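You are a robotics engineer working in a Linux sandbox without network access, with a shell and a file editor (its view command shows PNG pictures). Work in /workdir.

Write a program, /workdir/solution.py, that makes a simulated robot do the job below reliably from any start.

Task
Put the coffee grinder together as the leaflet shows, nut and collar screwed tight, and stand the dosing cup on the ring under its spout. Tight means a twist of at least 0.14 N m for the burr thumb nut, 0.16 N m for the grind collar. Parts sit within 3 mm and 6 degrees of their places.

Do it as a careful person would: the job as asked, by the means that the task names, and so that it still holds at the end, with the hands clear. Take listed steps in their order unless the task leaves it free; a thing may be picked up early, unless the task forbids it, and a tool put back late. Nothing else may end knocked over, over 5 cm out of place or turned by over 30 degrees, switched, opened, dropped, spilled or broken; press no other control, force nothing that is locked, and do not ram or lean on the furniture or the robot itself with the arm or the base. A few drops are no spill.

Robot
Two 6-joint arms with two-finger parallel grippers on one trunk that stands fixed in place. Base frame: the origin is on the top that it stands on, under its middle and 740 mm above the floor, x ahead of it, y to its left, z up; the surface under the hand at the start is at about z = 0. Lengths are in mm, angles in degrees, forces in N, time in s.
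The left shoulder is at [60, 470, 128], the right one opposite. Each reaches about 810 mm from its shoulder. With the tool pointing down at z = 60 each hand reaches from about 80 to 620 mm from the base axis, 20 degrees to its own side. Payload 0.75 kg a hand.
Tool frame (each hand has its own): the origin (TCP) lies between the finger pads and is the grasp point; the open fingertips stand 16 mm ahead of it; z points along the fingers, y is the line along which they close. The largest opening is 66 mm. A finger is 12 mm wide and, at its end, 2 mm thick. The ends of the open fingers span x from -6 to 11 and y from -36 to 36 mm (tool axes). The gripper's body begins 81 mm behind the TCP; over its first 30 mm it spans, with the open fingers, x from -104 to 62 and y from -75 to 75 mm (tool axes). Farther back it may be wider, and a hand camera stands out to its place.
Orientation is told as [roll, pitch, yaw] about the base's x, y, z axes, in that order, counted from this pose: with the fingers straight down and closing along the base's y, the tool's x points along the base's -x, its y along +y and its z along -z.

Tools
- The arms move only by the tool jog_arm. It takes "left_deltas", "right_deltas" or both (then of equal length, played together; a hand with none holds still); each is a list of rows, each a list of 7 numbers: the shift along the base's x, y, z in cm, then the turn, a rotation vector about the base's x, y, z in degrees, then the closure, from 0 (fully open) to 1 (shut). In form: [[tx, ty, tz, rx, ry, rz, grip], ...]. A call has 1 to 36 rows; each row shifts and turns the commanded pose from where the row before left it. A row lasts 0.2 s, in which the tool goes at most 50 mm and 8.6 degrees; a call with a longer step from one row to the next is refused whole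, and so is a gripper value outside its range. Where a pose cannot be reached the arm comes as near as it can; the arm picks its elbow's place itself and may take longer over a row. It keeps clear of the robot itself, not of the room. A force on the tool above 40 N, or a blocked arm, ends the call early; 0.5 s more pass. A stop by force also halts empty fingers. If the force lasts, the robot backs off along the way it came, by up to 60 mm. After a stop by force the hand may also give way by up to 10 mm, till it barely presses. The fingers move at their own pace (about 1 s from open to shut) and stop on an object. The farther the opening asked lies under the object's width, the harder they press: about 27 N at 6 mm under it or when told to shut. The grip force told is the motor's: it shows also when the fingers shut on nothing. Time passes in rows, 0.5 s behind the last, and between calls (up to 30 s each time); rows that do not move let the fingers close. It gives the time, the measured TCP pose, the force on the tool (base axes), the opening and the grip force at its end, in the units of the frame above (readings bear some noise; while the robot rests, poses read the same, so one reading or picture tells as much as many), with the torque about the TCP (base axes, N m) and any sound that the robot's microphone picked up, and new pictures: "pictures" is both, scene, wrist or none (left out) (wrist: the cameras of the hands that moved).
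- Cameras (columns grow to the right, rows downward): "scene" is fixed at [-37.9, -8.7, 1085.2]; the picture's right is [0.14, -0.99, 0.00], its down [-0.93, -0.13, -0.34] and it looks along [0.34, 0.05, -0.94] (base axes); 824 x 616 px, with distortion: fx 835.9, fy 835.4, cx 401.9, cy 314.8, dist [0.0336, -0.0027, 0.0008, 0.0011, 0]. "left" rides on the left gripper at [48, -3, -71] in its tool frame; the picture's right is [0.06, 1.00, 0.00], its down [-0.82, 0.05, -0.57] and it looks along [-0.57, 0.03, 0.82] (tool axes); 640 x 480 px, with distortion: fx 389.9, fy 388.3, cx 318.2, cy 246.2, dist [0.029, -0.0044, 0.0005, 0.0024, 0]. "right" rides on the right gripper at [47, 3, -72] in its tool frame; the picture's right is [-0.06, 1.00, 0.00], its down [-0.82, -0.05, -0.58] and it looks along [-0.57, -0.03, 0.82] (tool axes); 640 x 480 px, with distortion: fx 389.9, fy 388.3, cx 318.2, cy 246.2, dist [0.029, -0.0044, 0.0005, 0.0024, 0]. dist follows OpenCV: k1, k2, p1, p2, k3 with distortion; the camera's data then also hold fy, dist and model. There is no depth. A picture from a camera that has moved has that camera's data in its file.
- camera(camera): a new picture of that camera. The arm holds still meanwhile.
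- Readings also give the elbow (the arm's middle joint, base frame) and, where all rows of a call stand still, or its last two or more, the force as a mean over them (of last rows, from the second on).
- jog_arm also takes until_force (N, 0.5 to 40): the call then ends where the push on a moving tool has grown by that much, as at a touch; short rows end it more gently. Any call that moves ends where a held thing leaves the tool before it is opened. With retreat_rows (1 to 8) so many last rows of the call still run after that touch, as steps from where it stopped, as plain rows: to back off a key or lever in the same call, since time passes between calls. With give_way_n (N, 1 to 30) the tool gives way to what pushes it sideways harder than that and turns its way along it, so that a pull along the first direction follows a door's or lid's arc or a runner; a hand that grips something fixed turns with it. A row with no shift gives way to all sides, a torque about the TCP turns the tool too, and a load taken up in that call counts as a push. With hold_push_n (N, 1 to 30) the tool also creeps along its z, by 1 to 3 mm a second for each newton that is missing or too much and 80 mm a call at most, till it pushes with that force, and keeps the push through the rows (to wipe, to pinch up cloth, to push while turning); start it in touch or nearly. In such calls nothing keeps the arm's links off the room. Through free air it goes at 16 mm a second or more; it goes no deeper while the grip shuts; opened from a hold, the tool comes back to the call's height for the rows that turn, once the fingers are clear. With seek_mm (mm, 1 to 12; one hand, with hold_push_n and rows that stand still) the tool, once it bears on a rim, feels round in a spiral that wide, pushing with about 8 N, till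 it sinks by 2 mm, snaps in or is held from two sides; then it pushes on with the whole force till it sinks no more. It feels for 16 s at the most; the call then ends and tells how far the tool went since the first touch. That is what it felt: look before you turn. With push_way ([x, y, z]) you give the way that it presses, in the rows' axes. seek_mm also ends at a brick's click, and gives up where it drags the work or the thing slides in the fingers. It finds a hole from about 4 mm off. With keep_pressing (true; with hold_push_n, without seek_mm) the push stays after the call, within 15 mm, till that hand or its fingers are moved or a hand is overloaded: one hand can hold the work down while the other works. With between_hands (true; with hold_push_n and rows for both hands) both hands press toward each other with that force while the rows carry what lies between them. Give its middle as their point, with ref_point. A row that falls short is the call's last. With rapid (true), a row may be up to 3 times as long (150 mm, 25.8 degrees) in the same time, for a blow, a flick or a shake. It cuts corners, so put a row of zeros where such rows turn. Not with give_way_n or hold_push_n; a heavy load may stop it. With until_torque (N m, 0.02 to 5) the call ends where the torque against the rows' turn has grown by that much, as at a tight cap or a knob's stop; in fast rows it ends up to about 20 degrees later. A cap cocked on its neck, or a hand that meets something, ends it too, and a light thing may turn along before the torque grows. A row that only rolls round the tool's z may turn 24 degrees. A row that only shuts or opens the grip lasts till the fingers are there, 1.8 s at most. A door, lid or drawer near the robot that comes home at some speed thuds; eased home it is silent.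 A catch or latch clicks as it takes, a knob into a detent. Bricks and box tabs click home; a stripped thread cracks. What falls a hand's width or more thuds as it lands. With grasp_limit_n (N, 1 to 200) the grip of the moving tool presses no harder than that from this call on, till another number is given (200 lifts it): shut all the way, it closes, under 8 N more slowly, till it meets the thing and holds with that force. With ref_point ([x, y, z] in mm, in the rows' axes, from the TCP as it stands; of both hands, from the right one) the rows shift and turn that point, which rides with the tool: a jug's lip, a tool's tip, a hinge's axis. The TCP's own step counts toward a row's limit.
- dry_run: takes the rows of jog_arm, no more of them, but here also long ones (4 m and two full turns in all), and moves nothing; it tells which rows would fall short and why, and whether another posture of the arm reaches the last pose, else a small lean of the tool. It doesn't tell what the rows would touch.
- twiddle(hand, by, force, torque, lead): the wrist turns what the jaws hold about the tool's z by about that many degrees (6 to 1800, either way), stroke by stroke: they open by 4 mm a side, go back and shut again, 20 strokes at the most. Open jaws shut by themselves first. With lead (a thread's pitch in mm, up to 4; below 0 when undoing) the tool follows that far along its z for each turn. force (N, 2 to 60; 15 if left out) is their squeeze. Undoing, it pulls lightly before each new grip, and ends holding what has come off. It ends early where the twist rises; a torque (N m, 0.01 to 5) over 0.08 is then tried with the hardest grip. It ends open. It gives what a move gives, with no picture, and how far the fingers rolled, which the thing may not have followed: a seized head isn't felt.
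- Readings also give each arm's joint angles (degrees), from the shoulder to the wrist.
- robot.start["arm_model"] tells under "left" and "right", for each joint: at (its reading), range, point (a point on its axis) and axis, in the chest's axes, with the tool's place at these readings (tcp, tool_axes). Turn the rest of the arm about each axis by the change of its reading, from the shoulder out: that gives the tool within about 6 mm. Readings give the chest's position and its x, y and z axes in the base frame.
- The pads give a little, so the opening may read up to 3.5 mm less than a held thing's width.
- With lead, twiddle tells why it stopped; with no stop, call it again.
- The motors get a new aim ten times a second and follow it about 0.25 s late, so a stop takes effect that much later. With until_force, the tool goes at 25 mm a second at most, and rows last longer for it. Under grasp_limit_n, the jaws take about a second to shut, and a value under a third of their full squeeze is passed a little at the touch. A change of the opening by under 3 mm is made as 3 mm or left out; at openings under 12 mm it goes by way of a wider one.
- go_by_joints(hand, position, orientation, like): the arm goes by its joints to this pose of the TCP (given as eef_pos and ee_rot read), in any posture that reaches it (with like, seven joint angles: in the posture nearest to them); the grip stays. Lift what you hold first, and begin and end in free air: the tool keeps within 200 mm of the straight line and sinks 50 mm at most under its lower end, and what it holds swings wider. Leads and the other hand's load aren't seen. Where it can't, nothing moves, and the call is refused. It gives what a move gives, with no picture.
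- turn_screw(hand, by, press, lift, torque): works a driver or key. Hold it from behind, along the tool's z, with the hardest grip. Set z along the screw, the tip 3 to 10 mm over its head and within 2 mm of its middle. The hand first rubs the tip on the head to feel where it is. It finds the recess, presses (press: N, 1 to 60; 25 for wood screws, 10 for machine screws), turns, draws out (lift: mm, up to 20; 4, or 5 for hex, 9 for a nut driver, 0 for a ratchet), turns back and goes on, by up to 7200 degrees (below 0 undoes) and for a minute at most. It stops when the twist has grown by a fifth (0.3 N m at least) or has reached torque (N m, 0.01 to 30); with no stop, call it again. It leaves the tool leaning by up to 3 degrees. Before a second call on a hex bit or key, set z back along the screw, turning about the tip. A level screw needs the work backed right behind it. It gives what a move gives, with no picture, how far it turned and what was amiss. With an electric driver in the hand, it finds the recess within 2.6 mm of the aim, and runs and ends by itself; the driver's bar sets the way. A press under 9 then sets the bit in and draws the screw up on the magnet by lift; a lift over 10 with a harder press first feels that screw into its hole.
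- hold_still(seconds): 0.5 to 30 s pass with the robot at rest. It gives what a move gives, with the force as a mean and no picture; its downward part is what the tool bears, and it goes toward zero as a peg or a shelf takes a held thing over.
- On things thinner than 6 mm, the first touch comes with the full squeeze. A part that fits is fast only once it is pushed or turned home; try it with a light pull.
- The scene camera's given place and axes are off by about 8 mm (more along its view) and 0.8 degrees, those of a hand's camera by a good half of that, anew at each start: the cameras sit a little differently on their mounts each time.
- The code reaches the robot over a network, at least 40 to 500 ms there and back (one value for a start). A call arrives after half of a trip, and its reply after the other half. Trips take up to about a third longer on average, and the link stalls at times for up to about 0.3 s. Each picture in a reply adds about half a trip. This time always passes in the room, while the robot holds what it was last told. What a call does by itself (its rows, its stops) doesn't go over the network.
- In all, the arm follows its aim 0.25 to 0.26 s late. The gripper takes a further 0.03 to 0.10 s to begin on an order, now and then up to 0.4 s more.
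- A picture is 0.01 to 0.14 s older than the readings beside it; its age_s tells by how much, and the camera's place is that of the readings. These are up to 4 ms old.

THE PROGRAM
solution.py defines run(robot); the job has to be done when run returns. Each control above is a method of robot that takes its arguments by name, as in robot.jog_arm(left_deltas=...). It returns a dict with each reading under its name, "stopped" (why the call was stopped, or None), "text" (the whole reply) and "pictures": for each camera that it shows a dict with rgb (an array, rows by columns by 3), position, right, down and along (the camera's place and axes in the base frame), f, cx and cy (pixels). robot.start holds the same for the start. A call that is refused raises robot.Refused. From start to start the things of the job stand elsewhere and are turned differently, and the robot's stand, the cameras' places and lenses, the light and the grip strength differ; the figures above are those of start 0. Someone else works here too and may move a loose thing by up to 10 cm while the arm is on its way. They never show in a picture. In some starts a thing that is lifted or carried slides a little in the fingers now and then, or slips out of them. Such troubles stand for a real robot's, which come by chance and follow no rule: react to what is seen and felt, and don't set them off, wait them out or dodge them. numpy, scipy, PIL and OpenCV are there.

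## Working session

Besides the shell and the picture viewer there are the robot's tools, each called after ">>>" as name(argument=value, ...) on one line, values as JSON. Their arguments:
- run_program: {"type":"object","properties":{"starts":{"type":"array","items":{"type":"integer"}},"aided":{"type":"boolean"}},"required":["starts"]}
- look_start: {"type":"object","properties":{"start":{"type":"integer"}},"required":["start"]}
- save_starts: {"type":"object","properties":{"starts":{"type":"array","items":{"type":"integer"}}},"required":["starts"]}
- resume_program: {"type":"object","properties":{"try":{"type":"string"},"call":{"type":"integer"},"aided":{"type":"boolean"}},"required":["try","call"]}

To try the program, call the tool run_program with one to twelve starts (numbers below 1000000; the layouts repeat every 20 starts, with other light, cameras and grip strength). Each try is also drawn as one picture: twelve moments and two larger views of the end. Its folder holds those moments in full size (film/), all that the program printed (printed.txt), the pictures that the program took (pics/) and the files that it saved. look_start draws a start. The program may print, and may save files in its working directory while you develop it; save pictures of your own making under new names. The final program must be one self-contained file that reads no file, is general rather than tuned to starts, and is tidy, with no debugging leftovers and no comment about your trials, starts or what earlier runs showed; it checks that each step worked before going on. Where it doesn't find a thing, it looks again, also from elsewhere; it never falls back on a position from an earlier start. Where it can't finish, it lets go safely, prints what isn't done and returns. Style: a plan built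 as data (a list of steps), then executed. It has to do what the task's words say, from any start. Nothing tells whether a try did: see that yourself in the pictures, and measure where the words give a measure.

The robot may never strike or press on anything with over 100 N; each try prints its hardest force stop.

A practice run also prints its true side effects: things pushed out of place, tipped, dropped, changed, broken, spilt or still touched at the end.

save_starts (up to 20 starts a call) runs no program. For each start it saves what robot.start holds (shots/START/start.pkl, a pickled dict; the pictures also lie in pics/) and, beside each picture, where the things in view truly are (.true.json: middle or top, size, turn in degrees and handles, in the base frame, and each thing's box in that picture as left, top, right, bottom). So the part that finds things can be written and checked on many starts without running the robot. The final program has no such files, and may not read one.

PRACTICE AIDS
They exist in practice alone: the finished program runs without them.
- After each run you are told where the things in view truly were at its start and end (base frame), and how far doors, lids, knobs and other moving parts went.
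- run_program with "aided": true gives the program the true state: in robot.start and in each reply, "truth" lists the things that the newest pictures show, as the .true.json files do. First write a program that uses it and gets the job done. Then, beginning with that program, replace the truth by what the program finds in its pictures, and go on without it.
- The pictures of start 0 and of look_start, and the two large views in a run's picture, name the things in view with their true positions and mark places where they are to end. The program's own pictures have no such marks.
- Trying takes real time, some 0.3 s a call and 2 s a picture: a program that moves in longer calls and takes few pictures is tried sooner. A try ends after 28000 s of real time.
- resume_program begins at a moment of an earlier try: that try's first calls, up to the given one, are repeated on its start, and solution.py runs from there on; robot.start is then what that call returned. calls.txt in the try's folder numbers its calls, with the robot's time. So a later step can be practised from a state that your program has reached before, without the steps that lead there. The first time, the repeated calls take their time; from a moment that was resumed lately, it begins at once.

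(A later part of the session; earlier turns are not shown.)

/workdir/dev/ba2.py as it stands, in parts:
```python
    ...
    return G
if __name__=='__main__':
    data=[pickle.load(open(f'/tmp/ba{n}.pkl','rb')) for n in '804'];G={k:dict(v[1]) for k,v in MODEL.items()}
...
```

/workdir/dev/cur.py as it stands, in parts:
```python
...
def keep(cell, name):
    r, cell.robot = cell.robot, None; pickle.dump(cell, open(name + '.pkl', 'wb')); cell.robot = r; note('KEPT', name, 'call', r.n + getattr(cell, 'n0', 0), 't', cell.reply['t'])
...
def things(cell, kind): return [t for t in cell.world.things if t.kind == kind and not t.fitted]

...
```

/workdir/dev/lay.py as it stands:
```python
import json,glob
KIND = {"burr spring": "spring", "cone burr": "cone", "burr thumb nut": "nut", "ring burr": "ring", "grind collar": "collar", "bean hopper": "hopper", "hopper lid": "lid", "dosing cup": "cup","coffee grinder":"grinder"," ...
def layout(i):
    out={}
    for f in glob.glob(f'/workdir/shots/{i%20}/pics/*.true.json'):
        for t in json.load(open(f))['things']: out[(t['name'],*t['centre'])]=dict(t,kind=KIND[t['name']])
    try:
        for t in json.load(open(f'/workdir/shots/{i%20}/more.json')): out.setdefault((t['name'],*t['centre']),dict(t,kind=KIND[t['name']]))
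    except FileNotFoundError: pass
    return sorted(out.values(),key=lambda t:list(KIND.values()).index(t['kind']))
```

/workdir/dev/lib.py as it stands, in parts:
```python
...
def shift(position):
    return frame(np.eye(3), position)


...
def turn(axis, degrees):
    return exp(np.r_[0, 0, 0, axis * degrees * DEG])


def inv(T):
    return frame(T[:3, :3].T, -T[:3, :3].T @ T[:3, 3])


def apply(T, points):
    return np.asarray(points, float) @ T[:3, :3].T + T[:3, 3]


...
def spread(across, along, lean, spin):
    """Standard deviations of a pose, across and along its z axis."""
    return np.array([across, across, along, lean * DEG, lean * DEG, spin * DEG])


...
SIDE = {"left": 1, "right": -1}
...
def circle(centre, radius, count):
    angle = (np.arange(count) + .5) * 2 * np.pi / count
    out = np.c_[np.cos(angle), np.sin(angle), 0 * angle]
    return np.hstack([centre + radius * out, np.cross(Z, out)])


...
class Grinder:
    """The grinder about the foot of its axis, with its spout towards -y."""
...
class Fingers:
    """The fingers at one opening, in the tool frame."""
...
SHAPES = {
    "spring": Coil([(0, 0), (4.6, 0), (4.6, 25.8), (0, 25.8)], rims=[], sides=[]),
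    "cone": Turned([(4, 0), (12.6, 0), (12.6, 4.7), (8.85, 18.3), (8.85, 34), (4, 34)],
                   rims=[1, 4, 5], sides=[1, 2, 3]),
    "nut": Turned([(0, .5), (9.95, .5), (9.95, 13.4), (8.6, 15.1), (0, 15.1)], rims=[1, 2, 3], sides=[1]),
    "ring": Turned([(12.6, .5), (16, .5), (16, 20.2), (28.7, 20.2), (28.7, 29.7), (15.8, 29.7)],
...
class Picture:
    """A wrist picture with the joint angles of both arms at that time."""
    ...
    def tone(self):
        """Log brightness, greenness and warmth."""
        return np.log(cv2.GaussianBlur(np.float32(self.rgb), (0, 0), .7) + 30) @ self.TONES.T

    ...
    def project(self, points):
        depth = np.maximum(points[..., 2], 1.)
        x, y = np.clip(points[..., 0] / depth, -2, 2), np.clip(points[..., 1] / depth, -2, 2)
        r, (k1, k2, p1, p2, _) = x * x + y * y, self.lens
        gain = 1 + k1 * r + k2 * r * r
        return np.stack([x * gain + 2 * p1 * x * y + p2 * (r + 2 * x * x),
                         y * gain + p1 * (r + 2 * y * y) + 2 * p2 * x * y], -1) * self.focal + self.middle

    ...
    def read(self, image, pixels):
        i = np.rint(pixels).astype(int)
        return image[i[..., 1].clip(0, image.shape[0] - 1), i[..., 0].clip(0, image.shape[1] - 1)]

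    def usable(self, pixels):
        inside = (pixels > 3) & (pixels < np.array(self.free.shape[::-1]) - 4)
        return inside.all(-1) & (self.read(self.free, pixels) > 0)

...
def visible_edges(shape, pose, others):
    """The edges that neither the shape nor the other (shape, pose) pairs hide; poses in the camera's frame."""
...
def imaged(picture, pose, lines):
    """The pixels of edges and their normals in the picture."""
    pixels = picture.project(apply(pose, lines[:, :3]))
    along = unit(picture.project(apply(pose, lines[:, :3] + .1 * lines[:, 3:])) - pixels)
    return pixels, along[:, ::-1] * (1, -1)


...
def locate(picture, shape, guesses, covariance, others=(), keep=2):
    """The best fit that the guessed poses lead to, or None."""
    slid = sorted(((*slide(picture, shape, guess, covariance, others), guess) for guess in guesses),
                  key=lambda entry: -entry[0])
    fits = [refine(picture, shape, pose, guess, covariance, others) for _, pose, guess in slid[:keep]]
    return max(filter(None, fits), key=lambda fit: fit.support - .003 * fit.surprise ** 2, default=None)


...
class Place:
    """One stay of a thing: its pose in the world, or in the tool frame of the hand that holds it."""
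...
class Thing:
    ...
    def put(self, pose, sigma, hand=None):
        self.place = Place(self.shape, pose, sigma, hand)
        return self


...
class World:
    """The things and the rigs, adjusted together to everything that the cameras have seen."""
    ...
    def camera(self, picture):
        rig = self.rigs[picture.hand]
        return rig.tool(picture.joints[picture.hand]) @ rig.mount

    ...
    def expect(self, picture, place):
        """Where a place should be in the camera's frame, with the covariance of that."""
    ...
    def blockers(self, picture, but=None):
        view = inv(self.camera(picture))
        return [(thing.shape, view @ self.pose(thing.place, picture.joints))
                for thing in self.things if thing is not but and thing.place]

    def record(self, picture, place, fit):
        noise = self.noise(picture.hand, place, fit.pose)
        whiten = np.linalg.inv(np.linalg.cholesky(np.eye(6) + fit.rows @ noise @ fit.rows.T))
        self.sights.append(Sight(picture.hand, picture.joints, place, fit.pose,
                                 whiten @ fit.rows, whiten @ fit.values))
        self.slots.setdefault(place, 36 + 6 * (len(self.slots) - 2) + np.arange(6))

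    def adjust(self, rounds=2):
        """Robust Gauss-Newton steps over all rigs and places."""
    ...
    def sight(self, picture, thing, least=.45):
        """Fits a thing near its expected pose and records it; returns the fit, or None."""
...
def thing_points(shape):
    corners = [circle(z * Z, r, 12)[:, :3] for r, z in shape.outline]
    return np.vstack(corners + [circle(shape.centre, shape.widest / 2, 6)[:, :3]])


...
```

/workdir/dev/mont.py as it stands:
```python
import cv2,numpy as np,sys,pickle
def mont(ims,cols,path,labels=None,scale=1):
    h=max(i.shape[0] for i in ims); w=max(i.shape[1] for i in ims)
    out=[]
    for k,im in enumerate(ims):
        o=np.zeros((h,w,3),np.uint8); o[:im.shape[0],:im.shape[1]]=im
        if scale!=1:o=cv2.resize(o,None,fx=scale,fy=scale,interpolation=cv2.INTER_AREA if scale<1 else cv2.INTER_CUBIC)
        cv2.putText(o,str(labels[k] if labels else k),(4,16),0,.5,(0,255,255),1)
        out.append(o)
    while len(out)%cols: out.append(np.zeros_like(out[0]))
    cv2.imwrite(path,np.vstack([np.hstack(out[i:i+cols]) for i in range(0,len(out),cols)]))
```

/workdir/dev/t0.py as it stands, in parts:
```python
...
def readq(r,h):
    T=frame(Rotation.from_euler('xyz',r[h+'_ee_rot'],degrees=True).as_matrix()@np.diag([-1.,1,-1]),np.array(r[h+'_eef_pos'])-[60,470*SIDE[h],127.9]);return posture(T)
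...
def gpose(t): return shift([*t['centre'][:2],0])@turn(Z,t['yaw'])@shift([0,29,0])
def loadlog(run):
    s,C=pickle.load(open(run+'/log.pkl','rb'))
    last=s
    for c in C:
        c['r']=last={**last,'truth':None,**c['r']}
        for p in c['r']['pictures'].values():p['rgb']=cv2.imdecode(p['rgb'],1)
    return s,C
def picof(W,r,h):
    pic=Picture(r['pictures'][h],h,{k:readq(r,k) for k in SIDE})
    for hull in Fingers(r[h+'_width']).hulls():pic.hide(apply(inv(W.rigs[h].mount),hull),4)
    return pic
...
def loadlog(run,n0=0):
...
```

>>> run_program(starts=[24,27,30,31,32,33,34,35,36,37,38,39], aided=true)

```text
start 24: the program ran to its end; ended at 96 s after 50 calls; force stops 0; side effects: none; picture: runs/026_start24/film.png
truly, at the start (base frame, mm): coffee grinder middle [201.0, 65.0, 85.0], turned 179.0 degrees; burr spring middle [-5.0, 256.0, 13.0], turned -105.0 degrees; burr spring middle [61.0, 224.0, 13.0], turned 119.0 degrees; burr spring middle [157.0, 210.0, 13.0], turned 74.0 degrees; cone burr middle [213.0, -146.0, 17.0], turned 89.0 degrees; ring burr middle [224.0, 423.0, 15.0], turned 59.0 degrees; bean hopper middle [284.0, -333.0, 34.0], turned 44.0 degrees; hopper lid middle [115.0, -217.0, 14.0], turned -100.0 degrees; dosing cup middle [123.0, -122.0, 29.0], turned 113.0 degrees; burr thumb nut middle [181.0, 354.0, 8.0], turned -63.0 degrees; grind collar middle [385.0, -203.0, 26.0], turned 163.0 degrees; grinder leaflet middle [494.0, 249.0, 133.0], turned -84.0 degrees; spring block middle [270.0, 275.0, 8.0], turned -90.0 degrees
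truly, at the end (base frame, mm): coffee grinder middle [201.0, 65.0, 85.0], turned 179.0 degrees; burr spring middle [-5.0, 256.0, 13.0], turned -105.0 degrees; burr spring middle [61.0, 224.0, 13.0], turned 119.0 degrees; burr spring middle [157.0, 210.0, 13.0], turned 74.0 degrees; cone burr middle [213.0, -146.0, 17.0], turned 89.0 degrees; ring burr middle [224.0, 423.0, 15.0], turned 59.0 degrees; bean hopper middle [284.0, -333.0, 34.0], turned 44.0 degrees; hopper lid middle [115.0, -217.0, 14.0], turned -100.0 degrees; dosing cup middle [123.0, -122.0, 29.0], turned 113.0 degrees; burr thumb nut middle [181.0, 354.0, 8.0], turned -63.0 degrees; grind collar middle [385.0, -203.0, 26.0], turned 163.0 degrees; spring block middle [270.0, 275.0, 8.0], turned -90.0 degrees; grinder leaflet middle [494.0, 249.0, 133.0], turned -84.0 degrees

start 27: the program ran to its end; ended at 106 s after 50 calls; force stops 0; side effects: none; picture: runs/026_start27/film.png
truly, at the start (base frame, mm): coffee grinder middle [236.0, 122.0, 85.0], turned -83.0 degrees; burr spring middle [351.0, 1.0, 13.0], turned 18.0 degrees; burr spring middle [263.0, 412.0, 13.0], turned -123.0 degrees; burr spring middle [74.0, 186.0, 13.0], turned 146.0 degrees; cone burr middle [403.0, 187.0, 17.0], turned -166.0 degrees; ring burr middle [255.0, 509.0, 15.0], turned 93.0 degrees; bean hopper middle [296.0, -283.0, 34.0], turned -1.0 degrees; hopper lid middle [390.0, -142.0, 14.0], turned 74.0 degrees; dosing cup middle [459.0, 21.0, 29.0], turned 126.0 degrees; grind collar middle [274.0, -130.0, 26.0], turned -81.0 degrees; spring block middle [320.0, 325.0, 8.0], turned -90.0 degrees; grinder leaflet middle [555.0, 370.0, 133.0], turned -91.0 degrees
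truly, at the end (base frame, mm): coffee grinder middle [236.0, 122.0, 85.0], turned -83.0 degrees; burr spring middle [263.0, 412.0, 13.0], turned -123.0 degrees; burr spring middle [74.0, 186.0, 13.0], turned 146.0 degrees; cone burr middle [403.0, 187.0, 17.0], turned -166.0 degrees; ring burr middle [255.0, 509.0, 15.0], turned 93.0 degrees; bean hopper middle [296.0, -283.0, 34.0], turned -1.0 degrees; hopper lid middle [390.0, -142.0, 14.0], turned 74.0 degrees; dosing cup middle [459.0, 21.0, 29.0], turned 126.0 degrees; burr thumb nut middle [232.0, 294.0, 8.0], turned 71.0 degrees; grind collar middle [274.0, -130.0, 26.0], turned -81.0 degrees; spring block middle [320.0, 325.0, 8.0], turned -90.0 degrees; grinder leaflet middle [555.0, 370.0, 133.0], turned -91.0 degrees

start 30: the program ran to its end; ended at 100 s after 50 calls; force stops 0; side effects: none; picture: runs/026_start30/film.png
truly, at the start (base frame, mm): coffee grinder middle [362.0, 50.0, 85.0], turned -90.0 degrees; burr spring middle [541.0, 65.0, 13.0], turned 61.0 degrees; burr spring middle [389.0, -56.0, 13.0], turned -175.0 degrees; burr spring middle [348.0, 169.0, 13.0], turned 47.0 degrees; cone burr middle [178.0, 98.0, 17.0], turned -175.0 degrees; ring burr middle [400.0, 471.0, 15.0], turned -56.0 degrees; bean hopper middle [192.0, -174.0, 34.0], turned -176.0 degrees; hopper lid middle [338.0, -152.0, 14.0], turned -56.0 degrees; dosing cup middle [366.0, -334.0, 29.0], turned -29.0 degrees; burr thumb nut middle [474.0, 247.0, 8.0], turned 154.0 degrees; grind collar middle [508.0, -82.0, 26.0], turned -9.0 degrees; spring block middle [420.0, 275.0, 8.0], turned -90.0 degrees
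truly, at the end (base frame, mm): coffee grinder middle [362.0, 50.0, 85.0], turned -90.0 degrees; cone burr middle [178.0, 98.0, 17.0], turned -175.0 degrees; ring burr middle [400.0, 471.0, 15.0], turned -56.0 degrees; bean hopper middle [192.0, -174.0, 34.0], turned -176.0 degrees; hopper lid middle [338.0, -152.0, 14.0], turned -56.0 degrees; dosing cup middle [366.0, -334.0, 29.0], turned -29.0 degrees; burr thumb nut middle [474.0, 247.0, 8.0], turned 154.0 degrees; grind collar middle [508.0, -82.0, 26.0], turned -9.0 degrees; spring block middle [420.0, 275.0, 8.0], turned -90.0 degrees

start 31: the program ran to its end; ended at 99 s after 50 calls; force stops 0; side effects: none; picture: runs/026_start31/film.png
truly, at the start (base frame, mm): coffee grinder middle [325.0, 117.0, 85.0], turned 92.0 degrees; burr spring middle [180.0, 73.0, 13.0], turned 104.0 degrees; burr spring middle [297.0, 227.0, 13.0], turned 58.0 degrees; burr spring middle [447.0, 217.0, 13.0], turned -178.0 degrees; cone burr middle [193.0, 280.0, 17.0], turned 106.0 degrees; ring burr middle [290.0, 296.0, 15.0], turned 128.0 degrees; bean hopper middle [444.0, -182.0, 34.0], turned -28.0 degrees; hopper lid middle [503.0, 40.0, 14.0], turned -49.0 degrees; dosing cup middle [170.0, -30.0, 29.0], turned -53.0 degrees; burr thumb nut middle [59.0, 298.0, 8.0], turned 11.0 degrees; grind collar middle [330.0, -195.0, 26.0], turned 98.0 degrees; spring block middle [370.0, 275.0, 8.0], turned -90.0 degrees; grinder leaflet middle [606.0, 360.0, 133.0], turned -92.0 degrees
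truly, at the end (base frame, mm): coffee grinder middle [325.0, 117.0, 85.0], turned 92.0 degrees; burr spring middle [180.0, 73.0, 13.0], turned 104.0 degrees; burr spring middle [297.0, 227.0, 13.0], turned 58.0 degrees; burr spring middle [447.0, 217.0, 13.0], turned -178.0 degrees; cone burr middle [193.0, 280.0, 17.0], turned 106.0 degrees; ring burr middle [290.0, 296.0, 15.0], turned 128.0 degrees; bean hopper middle [444.0, -182.0, 34.0], turned -28.0 degrees; hopper lid middle [503.0, 40.0, 14.0], turned -49.0 degrees; dosing cup middle [170.0, -30.0, 29.0], turned -53.0 degrees; burr thumb nut middle [59.0, 298.0, 8.0], turned 11.0 degrees; grind collar middle [330.0, -195.0, 26.0], turned 98.0 degrees; spring block middle [370.0, 275.0, 8.0], turned -90.0 degrees; grinder leaflet middle [606.0, 360.0, 133.0], turned -92.0 degrees

start 32: the program ran to its end; ended at 96 s after 50 calls; force stops 0; side effects: none; picture: runs/026_start32/film.png
truly, at the start (base frame, mm): coffee grinder middle [232.0, 35.0, 85.0], turned -90.0 degrees; burr spring middle [384.0, 141.0, 13.0], turned -2.0 degrees; burr spring middle [428.0, 269.0, 13.0], turned -61.0 degrees; burr spring middle [415.0, 374.0, 13.0], turned -26.0 degrees; cone burr middle [67.0, 40.0, 17.0], turned 175.0 degrees; ring burr middle [217.0, 256.0, 15.0], turned 62.0 degrees; bean hopper middle [169.0, -86.0, 34.0], turned 112.0 degrees; hopper lid middle [476.0, 6.0, 14.0], turned -7.0 degrees; dosing cup middle [250.0, -265.0, 29.0], turned 35.0 degrees; burr thumb nut middle [39.0, 147.0, 8.0], turned 78.0 degrees; grind collar middle [444.0, -263.0, 26.0], turned -77.0 degrees; spring block middle [320.0, 275.0, 8.0], turned -90.0 degrees; grinder leaflet middle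 [554.0, 323.0, 133.0], turned -92.0 degrees
truly, at the end (base frame, mm): coffee grinder middle [232.0, 35.0, 85.0], turned -90.0 degrees; burr spring middle [384.0, 141.0, 13.0], turned -2.0 degrees; burr spring middle [428.0, 269.0, 13.0], turned -61.0 degrees; burr spring middle [415.0, 374.0, 13.0], turned -26.0 degrees; cone burr middle [67.0, 40.0, 17.0], turned 175.0 degrees; ring burr middle [217.0, 256.0, 15.0], turned 62.0 degrees; bean hopper middle [169.0, -86.0, 34.0], turned 112.0 degrees; hopper lid middle [476.0, 6.0, 14.0], turned -7.0 degrees; dosing cup middle [250.0, -265.0, 29.0], turned 35.0 degrees; burr thumb nut middle [39.0, 147.0, 8.0], turned 78.0 degrees; grind collar middle [444.0, -263.0, 26.0], turned -77.0 degrees; spring block middle [320.0, 275.0, 8.0], turned -90.0 degrees; grinder leaflet middle [554.0, 323.0, 133.0], turned -92.0 degrees

start 33: the program ran to its end; ended at 97 s after 50 calls; force stops 0; side effects: none; picture: runs/026_start33/film.png
truly, at the start (base frame, mm): coffee grinder middle [502.0, -21.0, 85.0], turned 72.0 degrees; burr spring middle [326.0, 189.0, 13.0], turned -24.0 degrees; burr spring middle [236.0, 234.0, 13.0], turned -171.0 degrees; burr spring middle [254.0, 299.0, 13.0], turned -171.0 degrees; cone burr middle [434.0, 367.0, 17.0], turned 132.0 degrees; ring burr middle [266.0, 133.0, 15.0], turned 13.0 degrees; bean hopper middle [453.0, -193.0, 34.0], turned -118.0 degrees; hopper lid middle [423.0, -311.0, 14.0], turned -2.0 degrees; dosing cup middle [279.0, -88.0, 29.0], turned 111.0 degrees; burr thumb nut middle [352.0, 4.0, 8.0], turned 164.0 degrees; grind collar middle [197.0, -239.0, 26.0], turned -62.0 degrees; spring block middle [420.0, 225.0,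 8.0], turned -90.0 degrees; grinder leaflet middle [650.0, 307.0, 133.0], turned -94.0 degrees
truly, at the end (base frame, mm): coffee grinder middle [502.0, -21.0, 85.0], turned 72.0 degrees; burr spring middle [326.0, 189.0, 13.0], turned -24.0 degrees; burr spring middle [236.0, 234.0, 13.0], turned -171.0 degrees; burr spring middle [254.0, 299.0, 13.0], turned -171.0 degrees; cone burr middle [434.0, 367.0, 17.0], turned 132.0 degrees; ring burr middle [266.0, 133.0, 15.0], turned 13.0 degrees; bean hopper middle [453.0, -193.0, 34.0], turned -118.0 degrees; hopper lid middle [423.0, -311.0, 14.0], turned -2.0 degrees; dosing cup middle [279.0, -88.0, 29.0], turned 111.0 degrees; burr thumb nut middle [352.0, 4.0, 8.0], turned 164.0 degrees; grind collar middle [197.0, -239.0, 26.0], turned -62.0 degrees; spring block middle [420.0, 225.0, 8.0], turned -90.0 degrees

start 34: the program ran to its end; ended at 117 s after 50 calls; force stops 0; side effects: none; picture: runs/026_start34/film.png
truly, at the start (base frame, mm): coffee grinder middle [488.0, -73.0, 85.0], turned 130.0 degrees; burr spring middle [293.0, 129.0, 13.0], turned -112.0 degrees; burr spring middle [501.0, 285.0, 13.0], turned -179.0 degrees; burr spring middle [350.0, 194.0, 13.0], turned 152.0 degrees; cone burr middle [511.0, 359.0, 17.0], turned 179.0 degrees; ring burr middle [132.0, 289.0, 15.0], turned 175.0 degrees; bean hopper middle [485.0, -375.0, 34.0], turned -147.0 degrees; hopper lid middle [537.0, -248.0, 14.0], turned -136.0 degrees; dosing cup middle [130.0, -211.0, 29.0], turned 93.0 degrees; burr thumb nut middle [259.0, 50.0, 8.0], turned -161.0 degrees; grind collar middle [197.0, -90.0, 26.0], turned -165.0 degrees; spring block middle [420.0, 225.0,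 8.0], turned -90.0 degrees
truly, at the end (base frame, mm): coffee grinder middle [488.0, -73.0, 85.0], turned 130.0 degrees; burr spring middle [293.0, 129.0, 13.0], turned -112.0 degrees; burr spring middle [350.0, 194.0, 13.0], turned 152.0 degrees; cone burr middle [511.0, 359.0, 17.0], turned 179.0 degrees; ring burr middle [132.0, 289.0, 15.0], turned 175.0 degrees; bean hopper middle [485.0, -375.0, 34.0], turned -147.0 degrees; hopper lid middle [537.0, -248.0, 14.0], turned -136.0 degrees; dosing cup middle [130.0, -211.0, 29.0], turned 93.0 degrees; burr thumb nut middle [259.0, 50.0, 8.0], turned -161.0 degrees; grind collar middle [197.0, -90.0, 26.0], turned -165.0 degrees; spring block middle [420.0, 225.0, 8.0], turned -90.0 degrees

start 35: the program ran to its end; ended at 102 s after 50 calls; force stops 0; side effects: none; picture: runs/026_start35/film.png
truly, at the start (base frame, mm): coffee grinder middle [241.0, -151.0, 85.0], turned -75.0 degrees; burr spring middle [314.0, 224.0, 13.0], turned -35.0 degrees; burr spring middle [342.0, 125.0, 13.0], turned 92.0 degrees; burr spring middle [357.0, 284.0, 13.0], turned -156.0 degrees; cone burr middle [170.0, 169.0, 17.0], turned 113.0 degrees; ring burr middle [458.0, 37.0, 15.0], turned -68.0 degrees; bean hopper middle [462.0, -235.0, 34.0], turned 96.0 degrees; hopper lid middle [230.0, -304.0, 14.0], turned -173.0 degrees; dosing cup middle [427.0, -135.0, 29.0], turned -180.0 degrees; burr thumb nut middle [351.0, 1.0, 8.0], turned 79.0 degrees; grind collar middle [335.0, -365.0, 26.0], turned -19.0 degrees; grinder leaflet middle [579.0, 310.0, 133.0], turned -91.0 degrees; spring block middle [420.0, 175.0, 8.0], turned -90.0 degrees
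truly, at the end (base frame, mm): coffee grinder middle [241.0, -151.0, 85.0], turned -75.0 degrees; burr spring middle [314.0, 224.0, 13.0], turned -35.0 degrees; burr spring middle [342.0, 125.0, 13.0], turned 92.0 degrees; burr spring middle [357.0, 284.0, 13.0], turned -156.0 degrees; cone burr middle [170.0, 169.0, 17.0], turned 113.0 degrees; ring burr middle [458.0, 37.0, 15.0], turned -68.0 degrees; bean hopper middle [462.0, -235.0, 34.0], turned 96.0 degrees; hopper lid middle [230.0, -304.0, 14.0], turned -173.0 degrees; dosing cup middle [427.0, -135.0, 29.0], turned -180.0 degrees; burr thumb nut middle [351.0, 1.0, 8.0], turned 79.0 degrees; grind collar middle [335.0, -365.0, 26.0], turned -19.0 degrees; grinder leaflet middle [579.0, 310.0, 133.0], turned -91.0 degrees; spring block middle [420.0, 175.0, 8.0], turned -90.0 degrees

start 36: the program ran to its end; ended at 92 s after 50 calls; force stops 0; side effects: none; picture: runs/026_start36/film.png
truly, at the start (base frame, mm): coffee grinder middle [219.0, 111.0, 85.0], turned -18.0 degrees; burr spring middle [400.0, -85.0, 13.0], turned 1.0 degrees; burr spring middle [385.0, 198.0, 13.0], turned -22.0 degrees; burr spring middle [493.0, 114.0, 13.0], turned -2.0 degrees; cone burr middle [243.0, -110.0, 17.0], turned -8.0 degrees; ring burr middle [394.0, 362.0, 15.0], turned 177.0 degrees; bean hopper middle [120.0, -278.0, 34.0], turned -48.0 degrees; hopper lid middle [633.0, -78.0, 14.0], turned 100.0 degrees; dosing cup middle [419.0, -151.0, 29.0], turned 102.0 degrees; burr thumb nut middle [453.0, 14.0, 8.0], turned 44.0 degrees; grind collar middle [395.0, -283.0, 26.0], turned 30.0 degrees; spring block middle [420.0, 225.0, 8.0], turned -90.0 degrees
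truly, at the end (base frame, mm): coffee grinder middle [219.0, 111.0, 85.0], turned -18.0 degrees; burr spring middle [400.0, -85.0, 13.0], turned 1.0 degrees; burr spring middle [385.0, 198.0, 13.0], turned -22.0 degrees; burr spring middle [493.0, 114.0, 13.0], turned -2.0 degrees; cone burr middle [243.0, -110.0, 17.0], turned -8.0 degrees; ring burr middle [394.0, 362.0, 15.0], turned 177.0 degrees; bean hopper middle [120.0, -278.0, 34.0], turned -48.0 degrees; hopper lid middle [633.0, -78.0, 14.0], turned 100.0 degrees; dosing cup middle [419.0, -151.0, 29.0], turned 102.0 degrees; burr thumb nut middle [453.0, 14.0, 8.0], turned 44.0 degrees; grind collar middle [395.0, -283.0, 26.0], turned 30.0 degrees; spring block middle [420.0, 225.0, 8.0], turned -90.0 degrees; grinder leaflet middle [584.0, 385.0, 133.0], turned -97.0 degrees

start 37: the program ran to its end; ended at 105 s after 50 calls; force stops 0; side effects: none; picture: runs/026_start37/film.png
truly, at the start (base frame, mm): coffee grinder middle [433.0, -40.0, 85.0], turned 12.0 degrees; burr spring middle [356.0, 222.0, 13.0], turned 0.0 degrees; burr spring middle [466.0, 166.0, 13.0], turned -117.0 degrees; burr spring middle [264.0, 103.0, 13.0], turned 127.0 degrees; cone burr middle [388.0, 332.0, 17.0], turned 73.0 degrees; ring burr middle [252.0, 418.0, 15.0], turned 48.0 degrees; bean hopper middle [366.0, -218.0, 34.0], turned -133.0 degrees; hopper lid middle [253.0, -57.0, 14.0], turned 5.0 degrees; dosing cup middle [603.0, -169.0, 29.0], turned -115.0 degrees; burr thumb nut middle [311.0, 198.0, 8.0], turned 145.0 degrees; grind collar middle [373.0, -345.0, 26.0], turned -94.0 degrees; spring block middle [420.0, 225.0, 8.0], turned -90.0 degrees; grinder leaflet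 middle [619.0, 361.0, 133.0], turned -82.0 degrees
truly, at the end (base frame, mm): coffee grinder middle [433.0, -40.0, 85.0], turned 12.0 degrees; burr spring middle [356.0, 222.0, 13.0], turned 0.0 degrees; burr spring middle [466.0, 166.0, 13.0], turned -117.0 degrees; burr spring middle [264.0, 103.0, 13.0], turned 127.0 degrees; cone burr middle [388.0, 332.0, 17.0], turned 73.0 degrees; ring burr middle [252.0, 418.0, 15.0], turned 48.0 degrees; bean hopper middle [366.0, -218.0, 34.0], turned -133.0 degrees; hopper lid middle [253.0, -57.0, 14.0], turned 5.0 degrees; dosing cup middle [603.0, -169.0, 29.0], turned -115.0 degrees; burr thumb nut middle [311.0, 198.0, 8.0], turned 145.0 degrees; grind collar middle [373.0, -345.0, 26.0], turned -94.0 degrees; spring block middle [420.0, 225.0, 8.0], turned -90.0 degrees

start 38: the program ran to its end; ended at 112 s after 50 calls; force stops 0; side effects: none; picture: runs/026_start38/film.png
truly, at the start (base frame, mm): coffee grinder middle [244.0, 27.0, 85.0], turned 95.0 degrees; burr spring middle [501.0, 349.0, 13.0], turned 27.0 degrees; burr spring middle [311.0, 249.0, 13.0], turned 88.0 degrees; burr spring middle [363.0, 333.0, 13.0], turned -38.0 degrees; cone burr middle [166.0, 280.0, 17.0], turned 132.0 degrees; ring burr middle [238.0, 490.0, 15.0], turned -25.0 degrees; bean hopper middle [477.0, -161.0, 34.0], turned 46.0 degrees; hopper lid middle [239.0, -226.0, 14.0], turned 96.0 degrees; dosing cup middle [432.0, 118.0, 29.0], turned -37.0 degrees; burr thumb nut middle [477.0, 253.0, 8.0], turned -108.0 degrees; grind collar middle [477.0, -2.0, 26.0], turned -45.0 degrees; spring block middle [420.0, 325.0, 8.0], turned -90.0 degrees; grinder leaflet middle [644.0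, 367.0, 133.0], turned -94.0 degrees
truly, at the end (base frame, mm): coffee grinder middle [244.0, 27.0, 85.0], turned 95.0 degrees; burr spring middle [501.0, 349.0, 13.0], turned 27.0 degrees; burr spring middle [311.0, 249.0, 13.0], turned 88.0 degrees; burr spring middle [363.0, 333.0, 13.0], turned -38.0 degrees; cone burr middle [166.0, 280.0, 17.0], turned 132.0 degrees; ring burr middle [238.0, 490.0, 15.0], turned -25.0 degrees; bean hopper middle [477.0, -161.0, 34.0], turned 46.0 degrees; hopper lid middle [239.0, -226.0, 14.0], turned 96.0 degrees; dosing cup middle [432.0, 118.0, 29.0], turned -37.0 degrees; burr thumb nut middle [477.0, 253.0, 8.0], turned -108.0 degrees; grind collar middle [477.0, -2.0, 26.0], turned -45.0 degrees; spring block middle [420.0, 325.0, 8.0], turned -90.0 degrees

start 39: the program ran to its end; ended at 96 s after 50 calls; force stops 0; side effects: none; picture: runs/026_start39/film.png
truly, at the start (base frame, mm): coffee grinder middle [282.0, 87.0, 85.0], turned -85.0 degrees; burr spring middle [345.0, 356.0, 13.0], turned -30.0 degrees; burr spring middle [418.0, 136.0, 13.0], turned 121.0 degrees; burr spring middle [423.0, 92.0, 13.0], turned 87.0 degrees; cone burr middle [242.0, 415.0, 17.0], turned 30.0 degrees; ring burr middle [315.0, 272.0, 15.0], turned 82.0 degrees; bean hopper middle [501.0, -270.0, 34.0], turned -131.0 degrees; hopper lid middle [356.0, -147.0, 14.0], turned -33.0 degrees; dosing cup middle [242.0, -89.0, 29.0], turned 118.0 degrees; burr thumb nut middle [495.0, 185.0, 8.0], turned -70.0 degrees; grind collar middle [492.0, -70.0, 26.0], turned -176.0 degrees; spring block middle [420.0, 275.0, 8.0], turned -90.0 degrees; grinder leaflet middle [643.0, 306.0, 133.0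], turned -88.0 degrees
truly, at the end (base frame, mm): coffee grinder middle [282.0, 87.0, 85.0], turned -85.0 degrees; burr spring middle [345.0, 356.0, 13.0], turned -30.0 degrees; burr spring middle [418.0, 136.0, 13.0], turned 121.0 degrees; burr spring middle [423.0, 92.0, 13.0], turned 87.0 degrees; cone burr middle [242.0, 415.0, 17.0], turned 30.0 degrees; ring burr middle [315.0, 272.0, 15.0], turned 82.0 degrees; bean hopper middle [501.0, -270.0, 34.0], turned -131.0 degrees; hopper lid middle [356.0, -147.0, 14.0], turned -33.0 degrees; dosing cup middle [242.0, -89.0, 29.0], turned 118.0 degrees; burr thumb nut middle [495.0, 185.0, 8.0], turned -70.0 degrees; grind collar middle [492.0, -70.0, 26.0], turned -176.0 degrees; spring block middle [420.0, 275.0, 8.0], turned -90.0 degrees
```

```bash
cd /workdir/dev; python3 - <<'E'
from t0 import *
from lay import *
import json
for run in sorted(glob.glob('/workdir/runs/02[56]_*')):
    i=int(run.split('start')[1])%20;s,C=loadlog(run);out={}
    for c in C:
        for t in c['r']['truth'] or []: out[(t['name'],*t['centre'])]=t
    json.dump(list(out.values()),open(f'/workdir/shots/{i}/more.json','w'))
print([len(layout(i)) for i in range(20)])
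s,C=loadlog('026_start36')
ims=[p['rgb'][::-1,::-1,::-1].copy() for c in C for p in c['r']['pictures'].values()]
mont(ims[:20],5,'/workdir/pics/a.png',scale=.62)
E
```

```text
[13, 13, 16, 13, 13, 16, 15, 13, 13, 13, 13, 14, 13, 15, 15, 13, 14, 14, 13, 13]
```

View /workdir/pics/a.png

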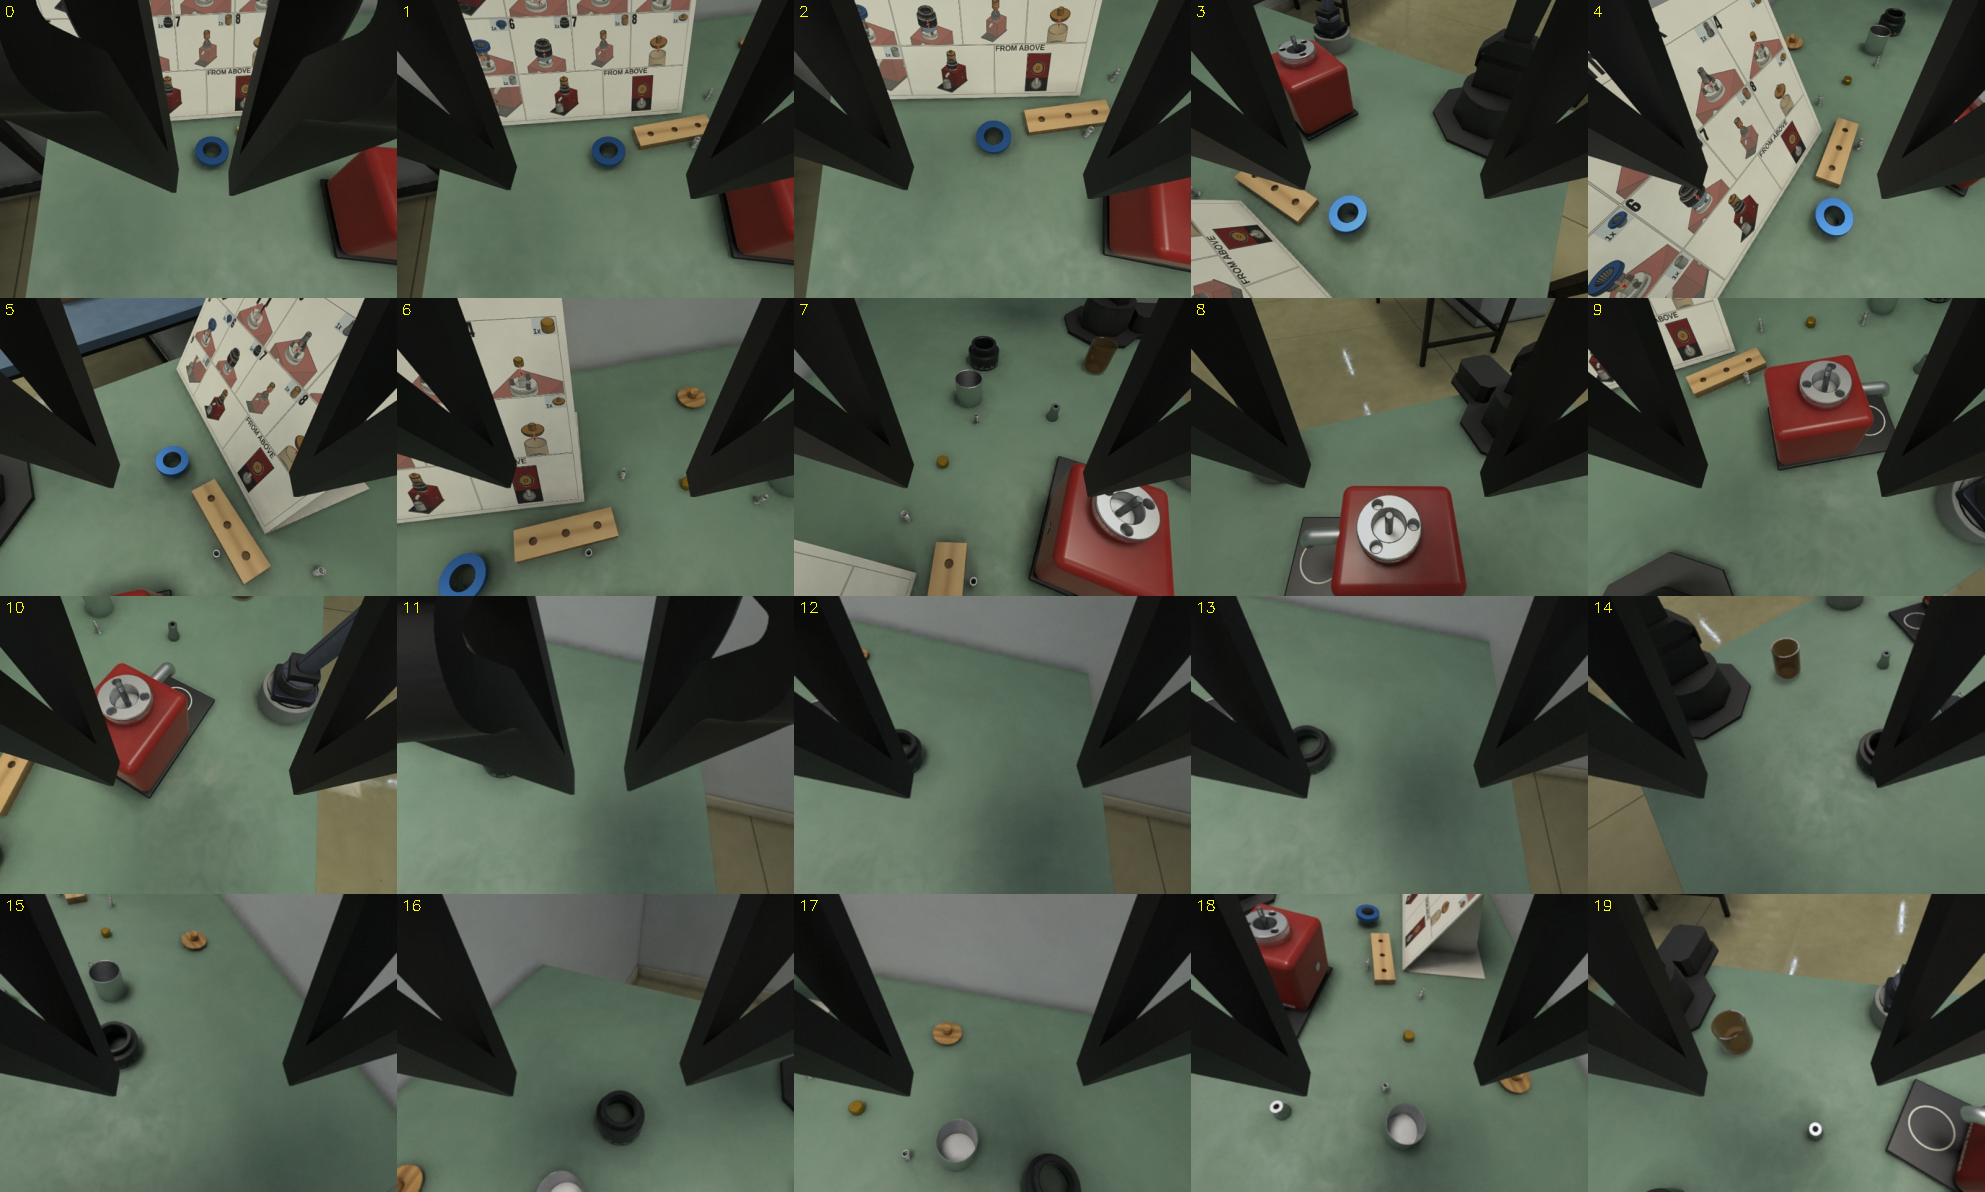

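```bash
cd /workdir/dev; python3 - <<'E'
s=open('lay.py').read()
s=s.replace("    return sorted(out.values()","    keep=[]\n    for t in out.values():\n        if not any(k['name']==t['name'] and sum(abs(a-b) for a,b in zip(k['centre'],t['centre']))<5 for k in keep): keep.append(t)\n    return sorted(keep")
open('lay.py','w').write(s)
E
cat > cs.py <<'E'
from t0 import *
from lay import *
def survey(run):
    s,C=loadlog(run);W=World();pics=[]
    for h in SIDE:
        R=[c['r'] for c in C if h in c['r']['pictures']];fp=Place(Fingers(0),np.eye(4),spread(.02,.02,.02,.02),h)
        for r in R[1::-1]:
            pic=Picture(r['pictures'][h],h,{k:readq(r,k) for k in SIDE});seen,cov=W.expect(pic,fp)
            fit=locate(pic,Fingers(r[h+'_width']),[shift(d*Z)@seen for d in ((-12,-6,0,6,12) if fp not in W.slots else (0,))],cov,keep=5)
            if fit.support<.6:print('  fingers',h,fit.support)
            W.record(pic,fp,fit);W.adjust()
        pics+=[picof(W,r,h) for r in R[2:]]
    return W,pics
if __name__=='__main__':
  print([len(layout(i)) for i in range(20)]);S={}
  for run in sorted(glob.glob('/workdir/runs/02[56]_*')):
    W,pics=survey(run);L=layout(int(run.split('start')[1]))
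    for t in L:
        if t['kind']=='grinder':W.things.append(Thing('grinder',Grinder()).put(gpose(t),spread(1,.2,.2,1)))
        elif t['kind'] in SHAPES:W.things.append(Thing(t['kind'],SHAPES[t['kind']]).put(shift([*t['centre'][:2],0]),spread(.5,.2,.2,.01)))
    G=W.things[0];out=[]
    for p in sorted(pics,key=lambda p:-p.usable(imaged(p,T:=W.expect(p,G.place)[0],visible_edges(G.shape,T,[]))[0]).sum()):
        f=W.sight(p,G,.55);W.adjust(2)
        if f:out.append(round(f.support,2))
    print(run[-2:],np.array(out))
    for p in pics:
        t=p.tone[::4,::4][p.free[::4,::4]>0];g=t[t[:,1]>np.percentile(t[:,1],80)];t0=np.median(t[t[:,1]>.7*np.median(g[:,1])],0);S.setdefault('table',[]).append(t0[None]);S.setdefault('tablevar',[]).append(t[t[:,1]>.5*t0[1]][::40]-t0)
        for th in W.things+L:
            if isinstance(th,dict):
                if th['kind'] not in('block','leaflet'):continue
                k=th['kind'];u=np.random.rand(30,2)*1.8-.9
                P=apply(inv(W.camera(p))@shift([*th['centre'][:2],0])@turn(Z,th['yaw']),np.c_[u*(75,22),0*u[:,0]+16] if k=='block' else np.c_[u[:,0]*210,-29.5+67*u[:,1],132.5*(1+u[:,1])]);uv=p.project(P)
                S.setdefault(k,[]).append(p.read(p.tone,uv[p.usable(uv)&(P[:,2]>0)])-t0);continue
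            T,cov=W.expect(p,th.place);k=th.kind
            if k=='grinder':P=apply(T,np.array(list(product((-45,45),(-40,60),(30,60,100)))))
            else:
                f=locate(p,th.shape,[T],cov,W.blockers(p,th))
                if not f:continue
                S.setdefault(k+'_s',[]).append(np.array([[f.support,f.count,f.surprise]]))
                if f.support<.45:continue
                P=apply(f.pose,th.shape.centre+.7*(thing_points(th.shape)[::3]-th.shape.centre))
            uv=p.project(P);S.setdefault(k,[]).append(p.read(p.tone,uv[p.usable(uv)&(P[:,2]>0)])-t0)
  S={k:np.vstack(v) for k,v in S.items()};pickle.dump(S,open('cs.pkl','wb'))
  for k,v in sorted(S.items()):print('%-10s'%k,len(v),*np.percentile(v,[5,25,50,75,95],axis=0).T)
E
time python3 cs.py
```

```text
[13, 13, 13, 13, 13, 13, 13, 13, 13, 13, 13, 13, 13, 13, 13, 13, 13, 13, 13, 13]
20 [0.68 0.75 0.62 0.84 0.69]
21 [0.85 0.76 0.77 0.74 0.74 0.8  0.73 0.8  0.83]
22 [0.84 0.77 0.77 0.59 0.86 0.76 0.69 0.58]
23 [0.77 0.73 0.77 0.76 0.69 0.71]
25 [0.87 0.82 0.74 0.79 0.66 0.76]
26 [0.83 0.9  0.9  0.65 0.73 0.66 0.66]
28 [0.77 0.79 0.8  0.8  0.76]
29 [0.74 0.6  0.79 0.82]
24 [0.73 0.76 0.73 0.7  0.86]
27 [0.75 0.72 0.75 0.69 0.77 0.71]
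30 [0.69 0.76 0.69]
31 [0.85 0.79 0.79 0.63]
32 [0.76 0.64 0.65 0.56 0.75]
33 [0.64 0.76 0.74 0.69 0.63 0.75]
34 [0.9  0.88 0.78 0.8  0.88]
35 [0.82 0.76 0.7  0.75 0.76 0.69 0.81 0.74]
36 [0.74 0.69 0.62 0.63]
37 [0.87 0.56 0.74 0.83 0.58 0.58]
38 [0.81 0.87 0.88 0.81 0.71 0.6 ]
39 [0.68 0.61 0.69 0.64]
block      4868 [-0.5  -0.08  0.03  0.16  0.28] [-0.35 -0.07 -0.06 -0.    0.01] [-0.    0.    0.08  0.21  0.28]
collar     2360 [-1.42 -1.16 -0.96 -0.68 -0.25] [-0.13 -0.12 -0.09 -0.06 -0.03] [-0.01  0.    0.01  0.02  0.03]
collar_s   191 [0.03 0.17 0.44 0.77 0.81] [ 37.5 128.5 234.  259.  274. ] [0.37 1.45 2.1  3.43 6.15]
cone       1505 [-0.91 -0.49 -0.41 -0.15  0.36] [-0.16 -0.12 -0.05 -0.01  0.01] [-0.01 -0.01  0.    0.01  0.09]
cone_s     155 [0.02 0.1  0.34 0.8  0.87] [ 31.7  78.  112.  118.  119. ] [0.26 1.21 2.09 3.25 5.46]
cup        1764 [-0.62 -0.35 -0.24  0.01  0.62] [-0.14 -0.13 -0.07  0.    0.01] [-0.01 -0.    0.    0.01  0.03]
cup_s      172 [0.02 0.19 0.43 0.73 0.81] [ 22.1  65.  112.  120.  121. ] [0.46 1.91 3.13 4.48 8.62]
grinder    1616 [-0.83 -0.64 -0.35 -0.03  0.21] [-0.51 -0.39 -0.23 -0.03  0.01] [-0.    0.01  0.18  0.32  0.41]
hopper     2157 [-0.77 -0.64 -0.56 -0.45 -0.12] [-0.11 -0.08 -0.06 -0.04 -0.02] [0.01 0.12 0.19 0.22 0.25]
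hopper_s   190 [0.03 0.17 0.4  0.67 0.78] [ 28.45  73.25 159.   179.   189.55] [0.32 1.41 2.5  4.27 7.13]
leaflet    2037 [-0.5  -0.02  0.34  0.43  0.52] [-0.25 -0.11 -0.1  -0.1   0.  ] [0.   0.04 0.04 0.05 0.19]
lid        2461 [-0.63 -0.22 -0.04  0.08  0.2 ] [-0.12 -0.08 -0.07 -0.06 -0.04] [0.01 0.24 0.26 0.28 0.32]
lid_s      175 [0.01 0.14 0.44 0.75 0.82] [ 28.  80. 180. 191. 197.] [0.25 1.41 2.09 3.52 5.5 ]
nut        1441 [-0.71 -0.45 -0.28 -0.03  0.47] [-0.12  0.07  0.13  0.15  0.2 ] [-0.    0.29  0.4   0.44  0.47]
nut_s      155 [0.01 0.06 0.38 0.8  0.85] [39.4 90.  97.  98.  98. ] [0.29 0.87 1.99 3.28 5.34]
ring       1393 [-0.95 -0.73 -0.47 -0.21  0.19] [-0.15 -0.12 -0.09 -0.05 -0.02] [-0.38 -0.34 -0.18 -0.    0.01]
ring_s     169 [0.03 0.11 0.28 0.78 0.84] [ 25.4  96.  143.  150.  158.6] [0.29 1.18 1.85 3.25 5.43]
spring     4991 [-0.81 -0.45 -0.21  0.02  0.32] [-0.37 -0.11 -0.1  -0.07 -0.01] [-0.    0.01  0.02  0.04  0.35]
spring_s   425 [0.02 0.34 0.64 0.76 0.84] [21.2 44.  44.  44.  44. ] [0.54 1.72 3.44 5.03 7.83]
table      360 [4.76 4.85 4.91 4.98 5.08] [0.1  0.11 0.12 0.13 0.14] [-0.06 -0.03 -0.02 -0.01  0.02]
tablevar   92040 [-0.27 -0.08 -0.01  0.05  0.14] [-0.04 -0.01 -0.    0.01  0.01] [-0.01 -0.    0.    0.    0.12]
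real	1m43.875s
user	1m41.995s
sys	0m1.570s
```

```bash
cd /workdir/dev; cat > cs2.py <<'E'
from cs import *
run=glob.glob('/workdir/runs/02[56]_start'+sys.argv[1])[0]
W,pics=survey(run);L=layout(int(run.split('start')[1]))
for t in L:
    if t['kind']=='grinder':W.things.append(Thing('grinder',Grinder()).put(gpose(t),spread(1,.2,.2,1)))
    elif t['kind'] in SHAPES:W.things.append(Thing(t['kind'],SHAPES[t['kind']]).put(shift([*t['centre'][:2],0]),spread(.5,.2,.2,.01)))
G=W.things[0]
for p in sorted(pics,key=lambda p:-p.usable(imaged(p,T:=W.expect(p,G.place)[0],visible_edges(G.shape,T,[]))[0]).sum()):
    f=W.sight(p,G,.55);W.adjust(2);print(pics.index(p),f and (round(f.support,2),f.count),end='; ')
ims=[]
for p in pics:
    im=p.rgb[...,::-1].copy()
    for th in W.things:
        T=W.expect(p,th.place)[0]
        for u in imaged(p,T,visible_edges(th.shape,T,[]))[0]:cv2.circle(im,tuple(np.rint(u).astype(int).tolist()),1,(255,0,255),-1)
    ims.append(im[::-1,::-1].copy())
mont(ims,6,'/workdir/pics/a.png',scale=.52)
E
python3 cs2.py 30
```

```text
2 (np.float64(0.69), 44); 4 None; 7 None; 11 (np.float64(0.76), 15); 14 None; 5 (np.float64(0.69), 44); 3 None; 16 None; 0 None; 1 None; 6 None; 8 None; 9 None; 10 None; 12 None; 13 None; 15 None; 17 None; 
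```

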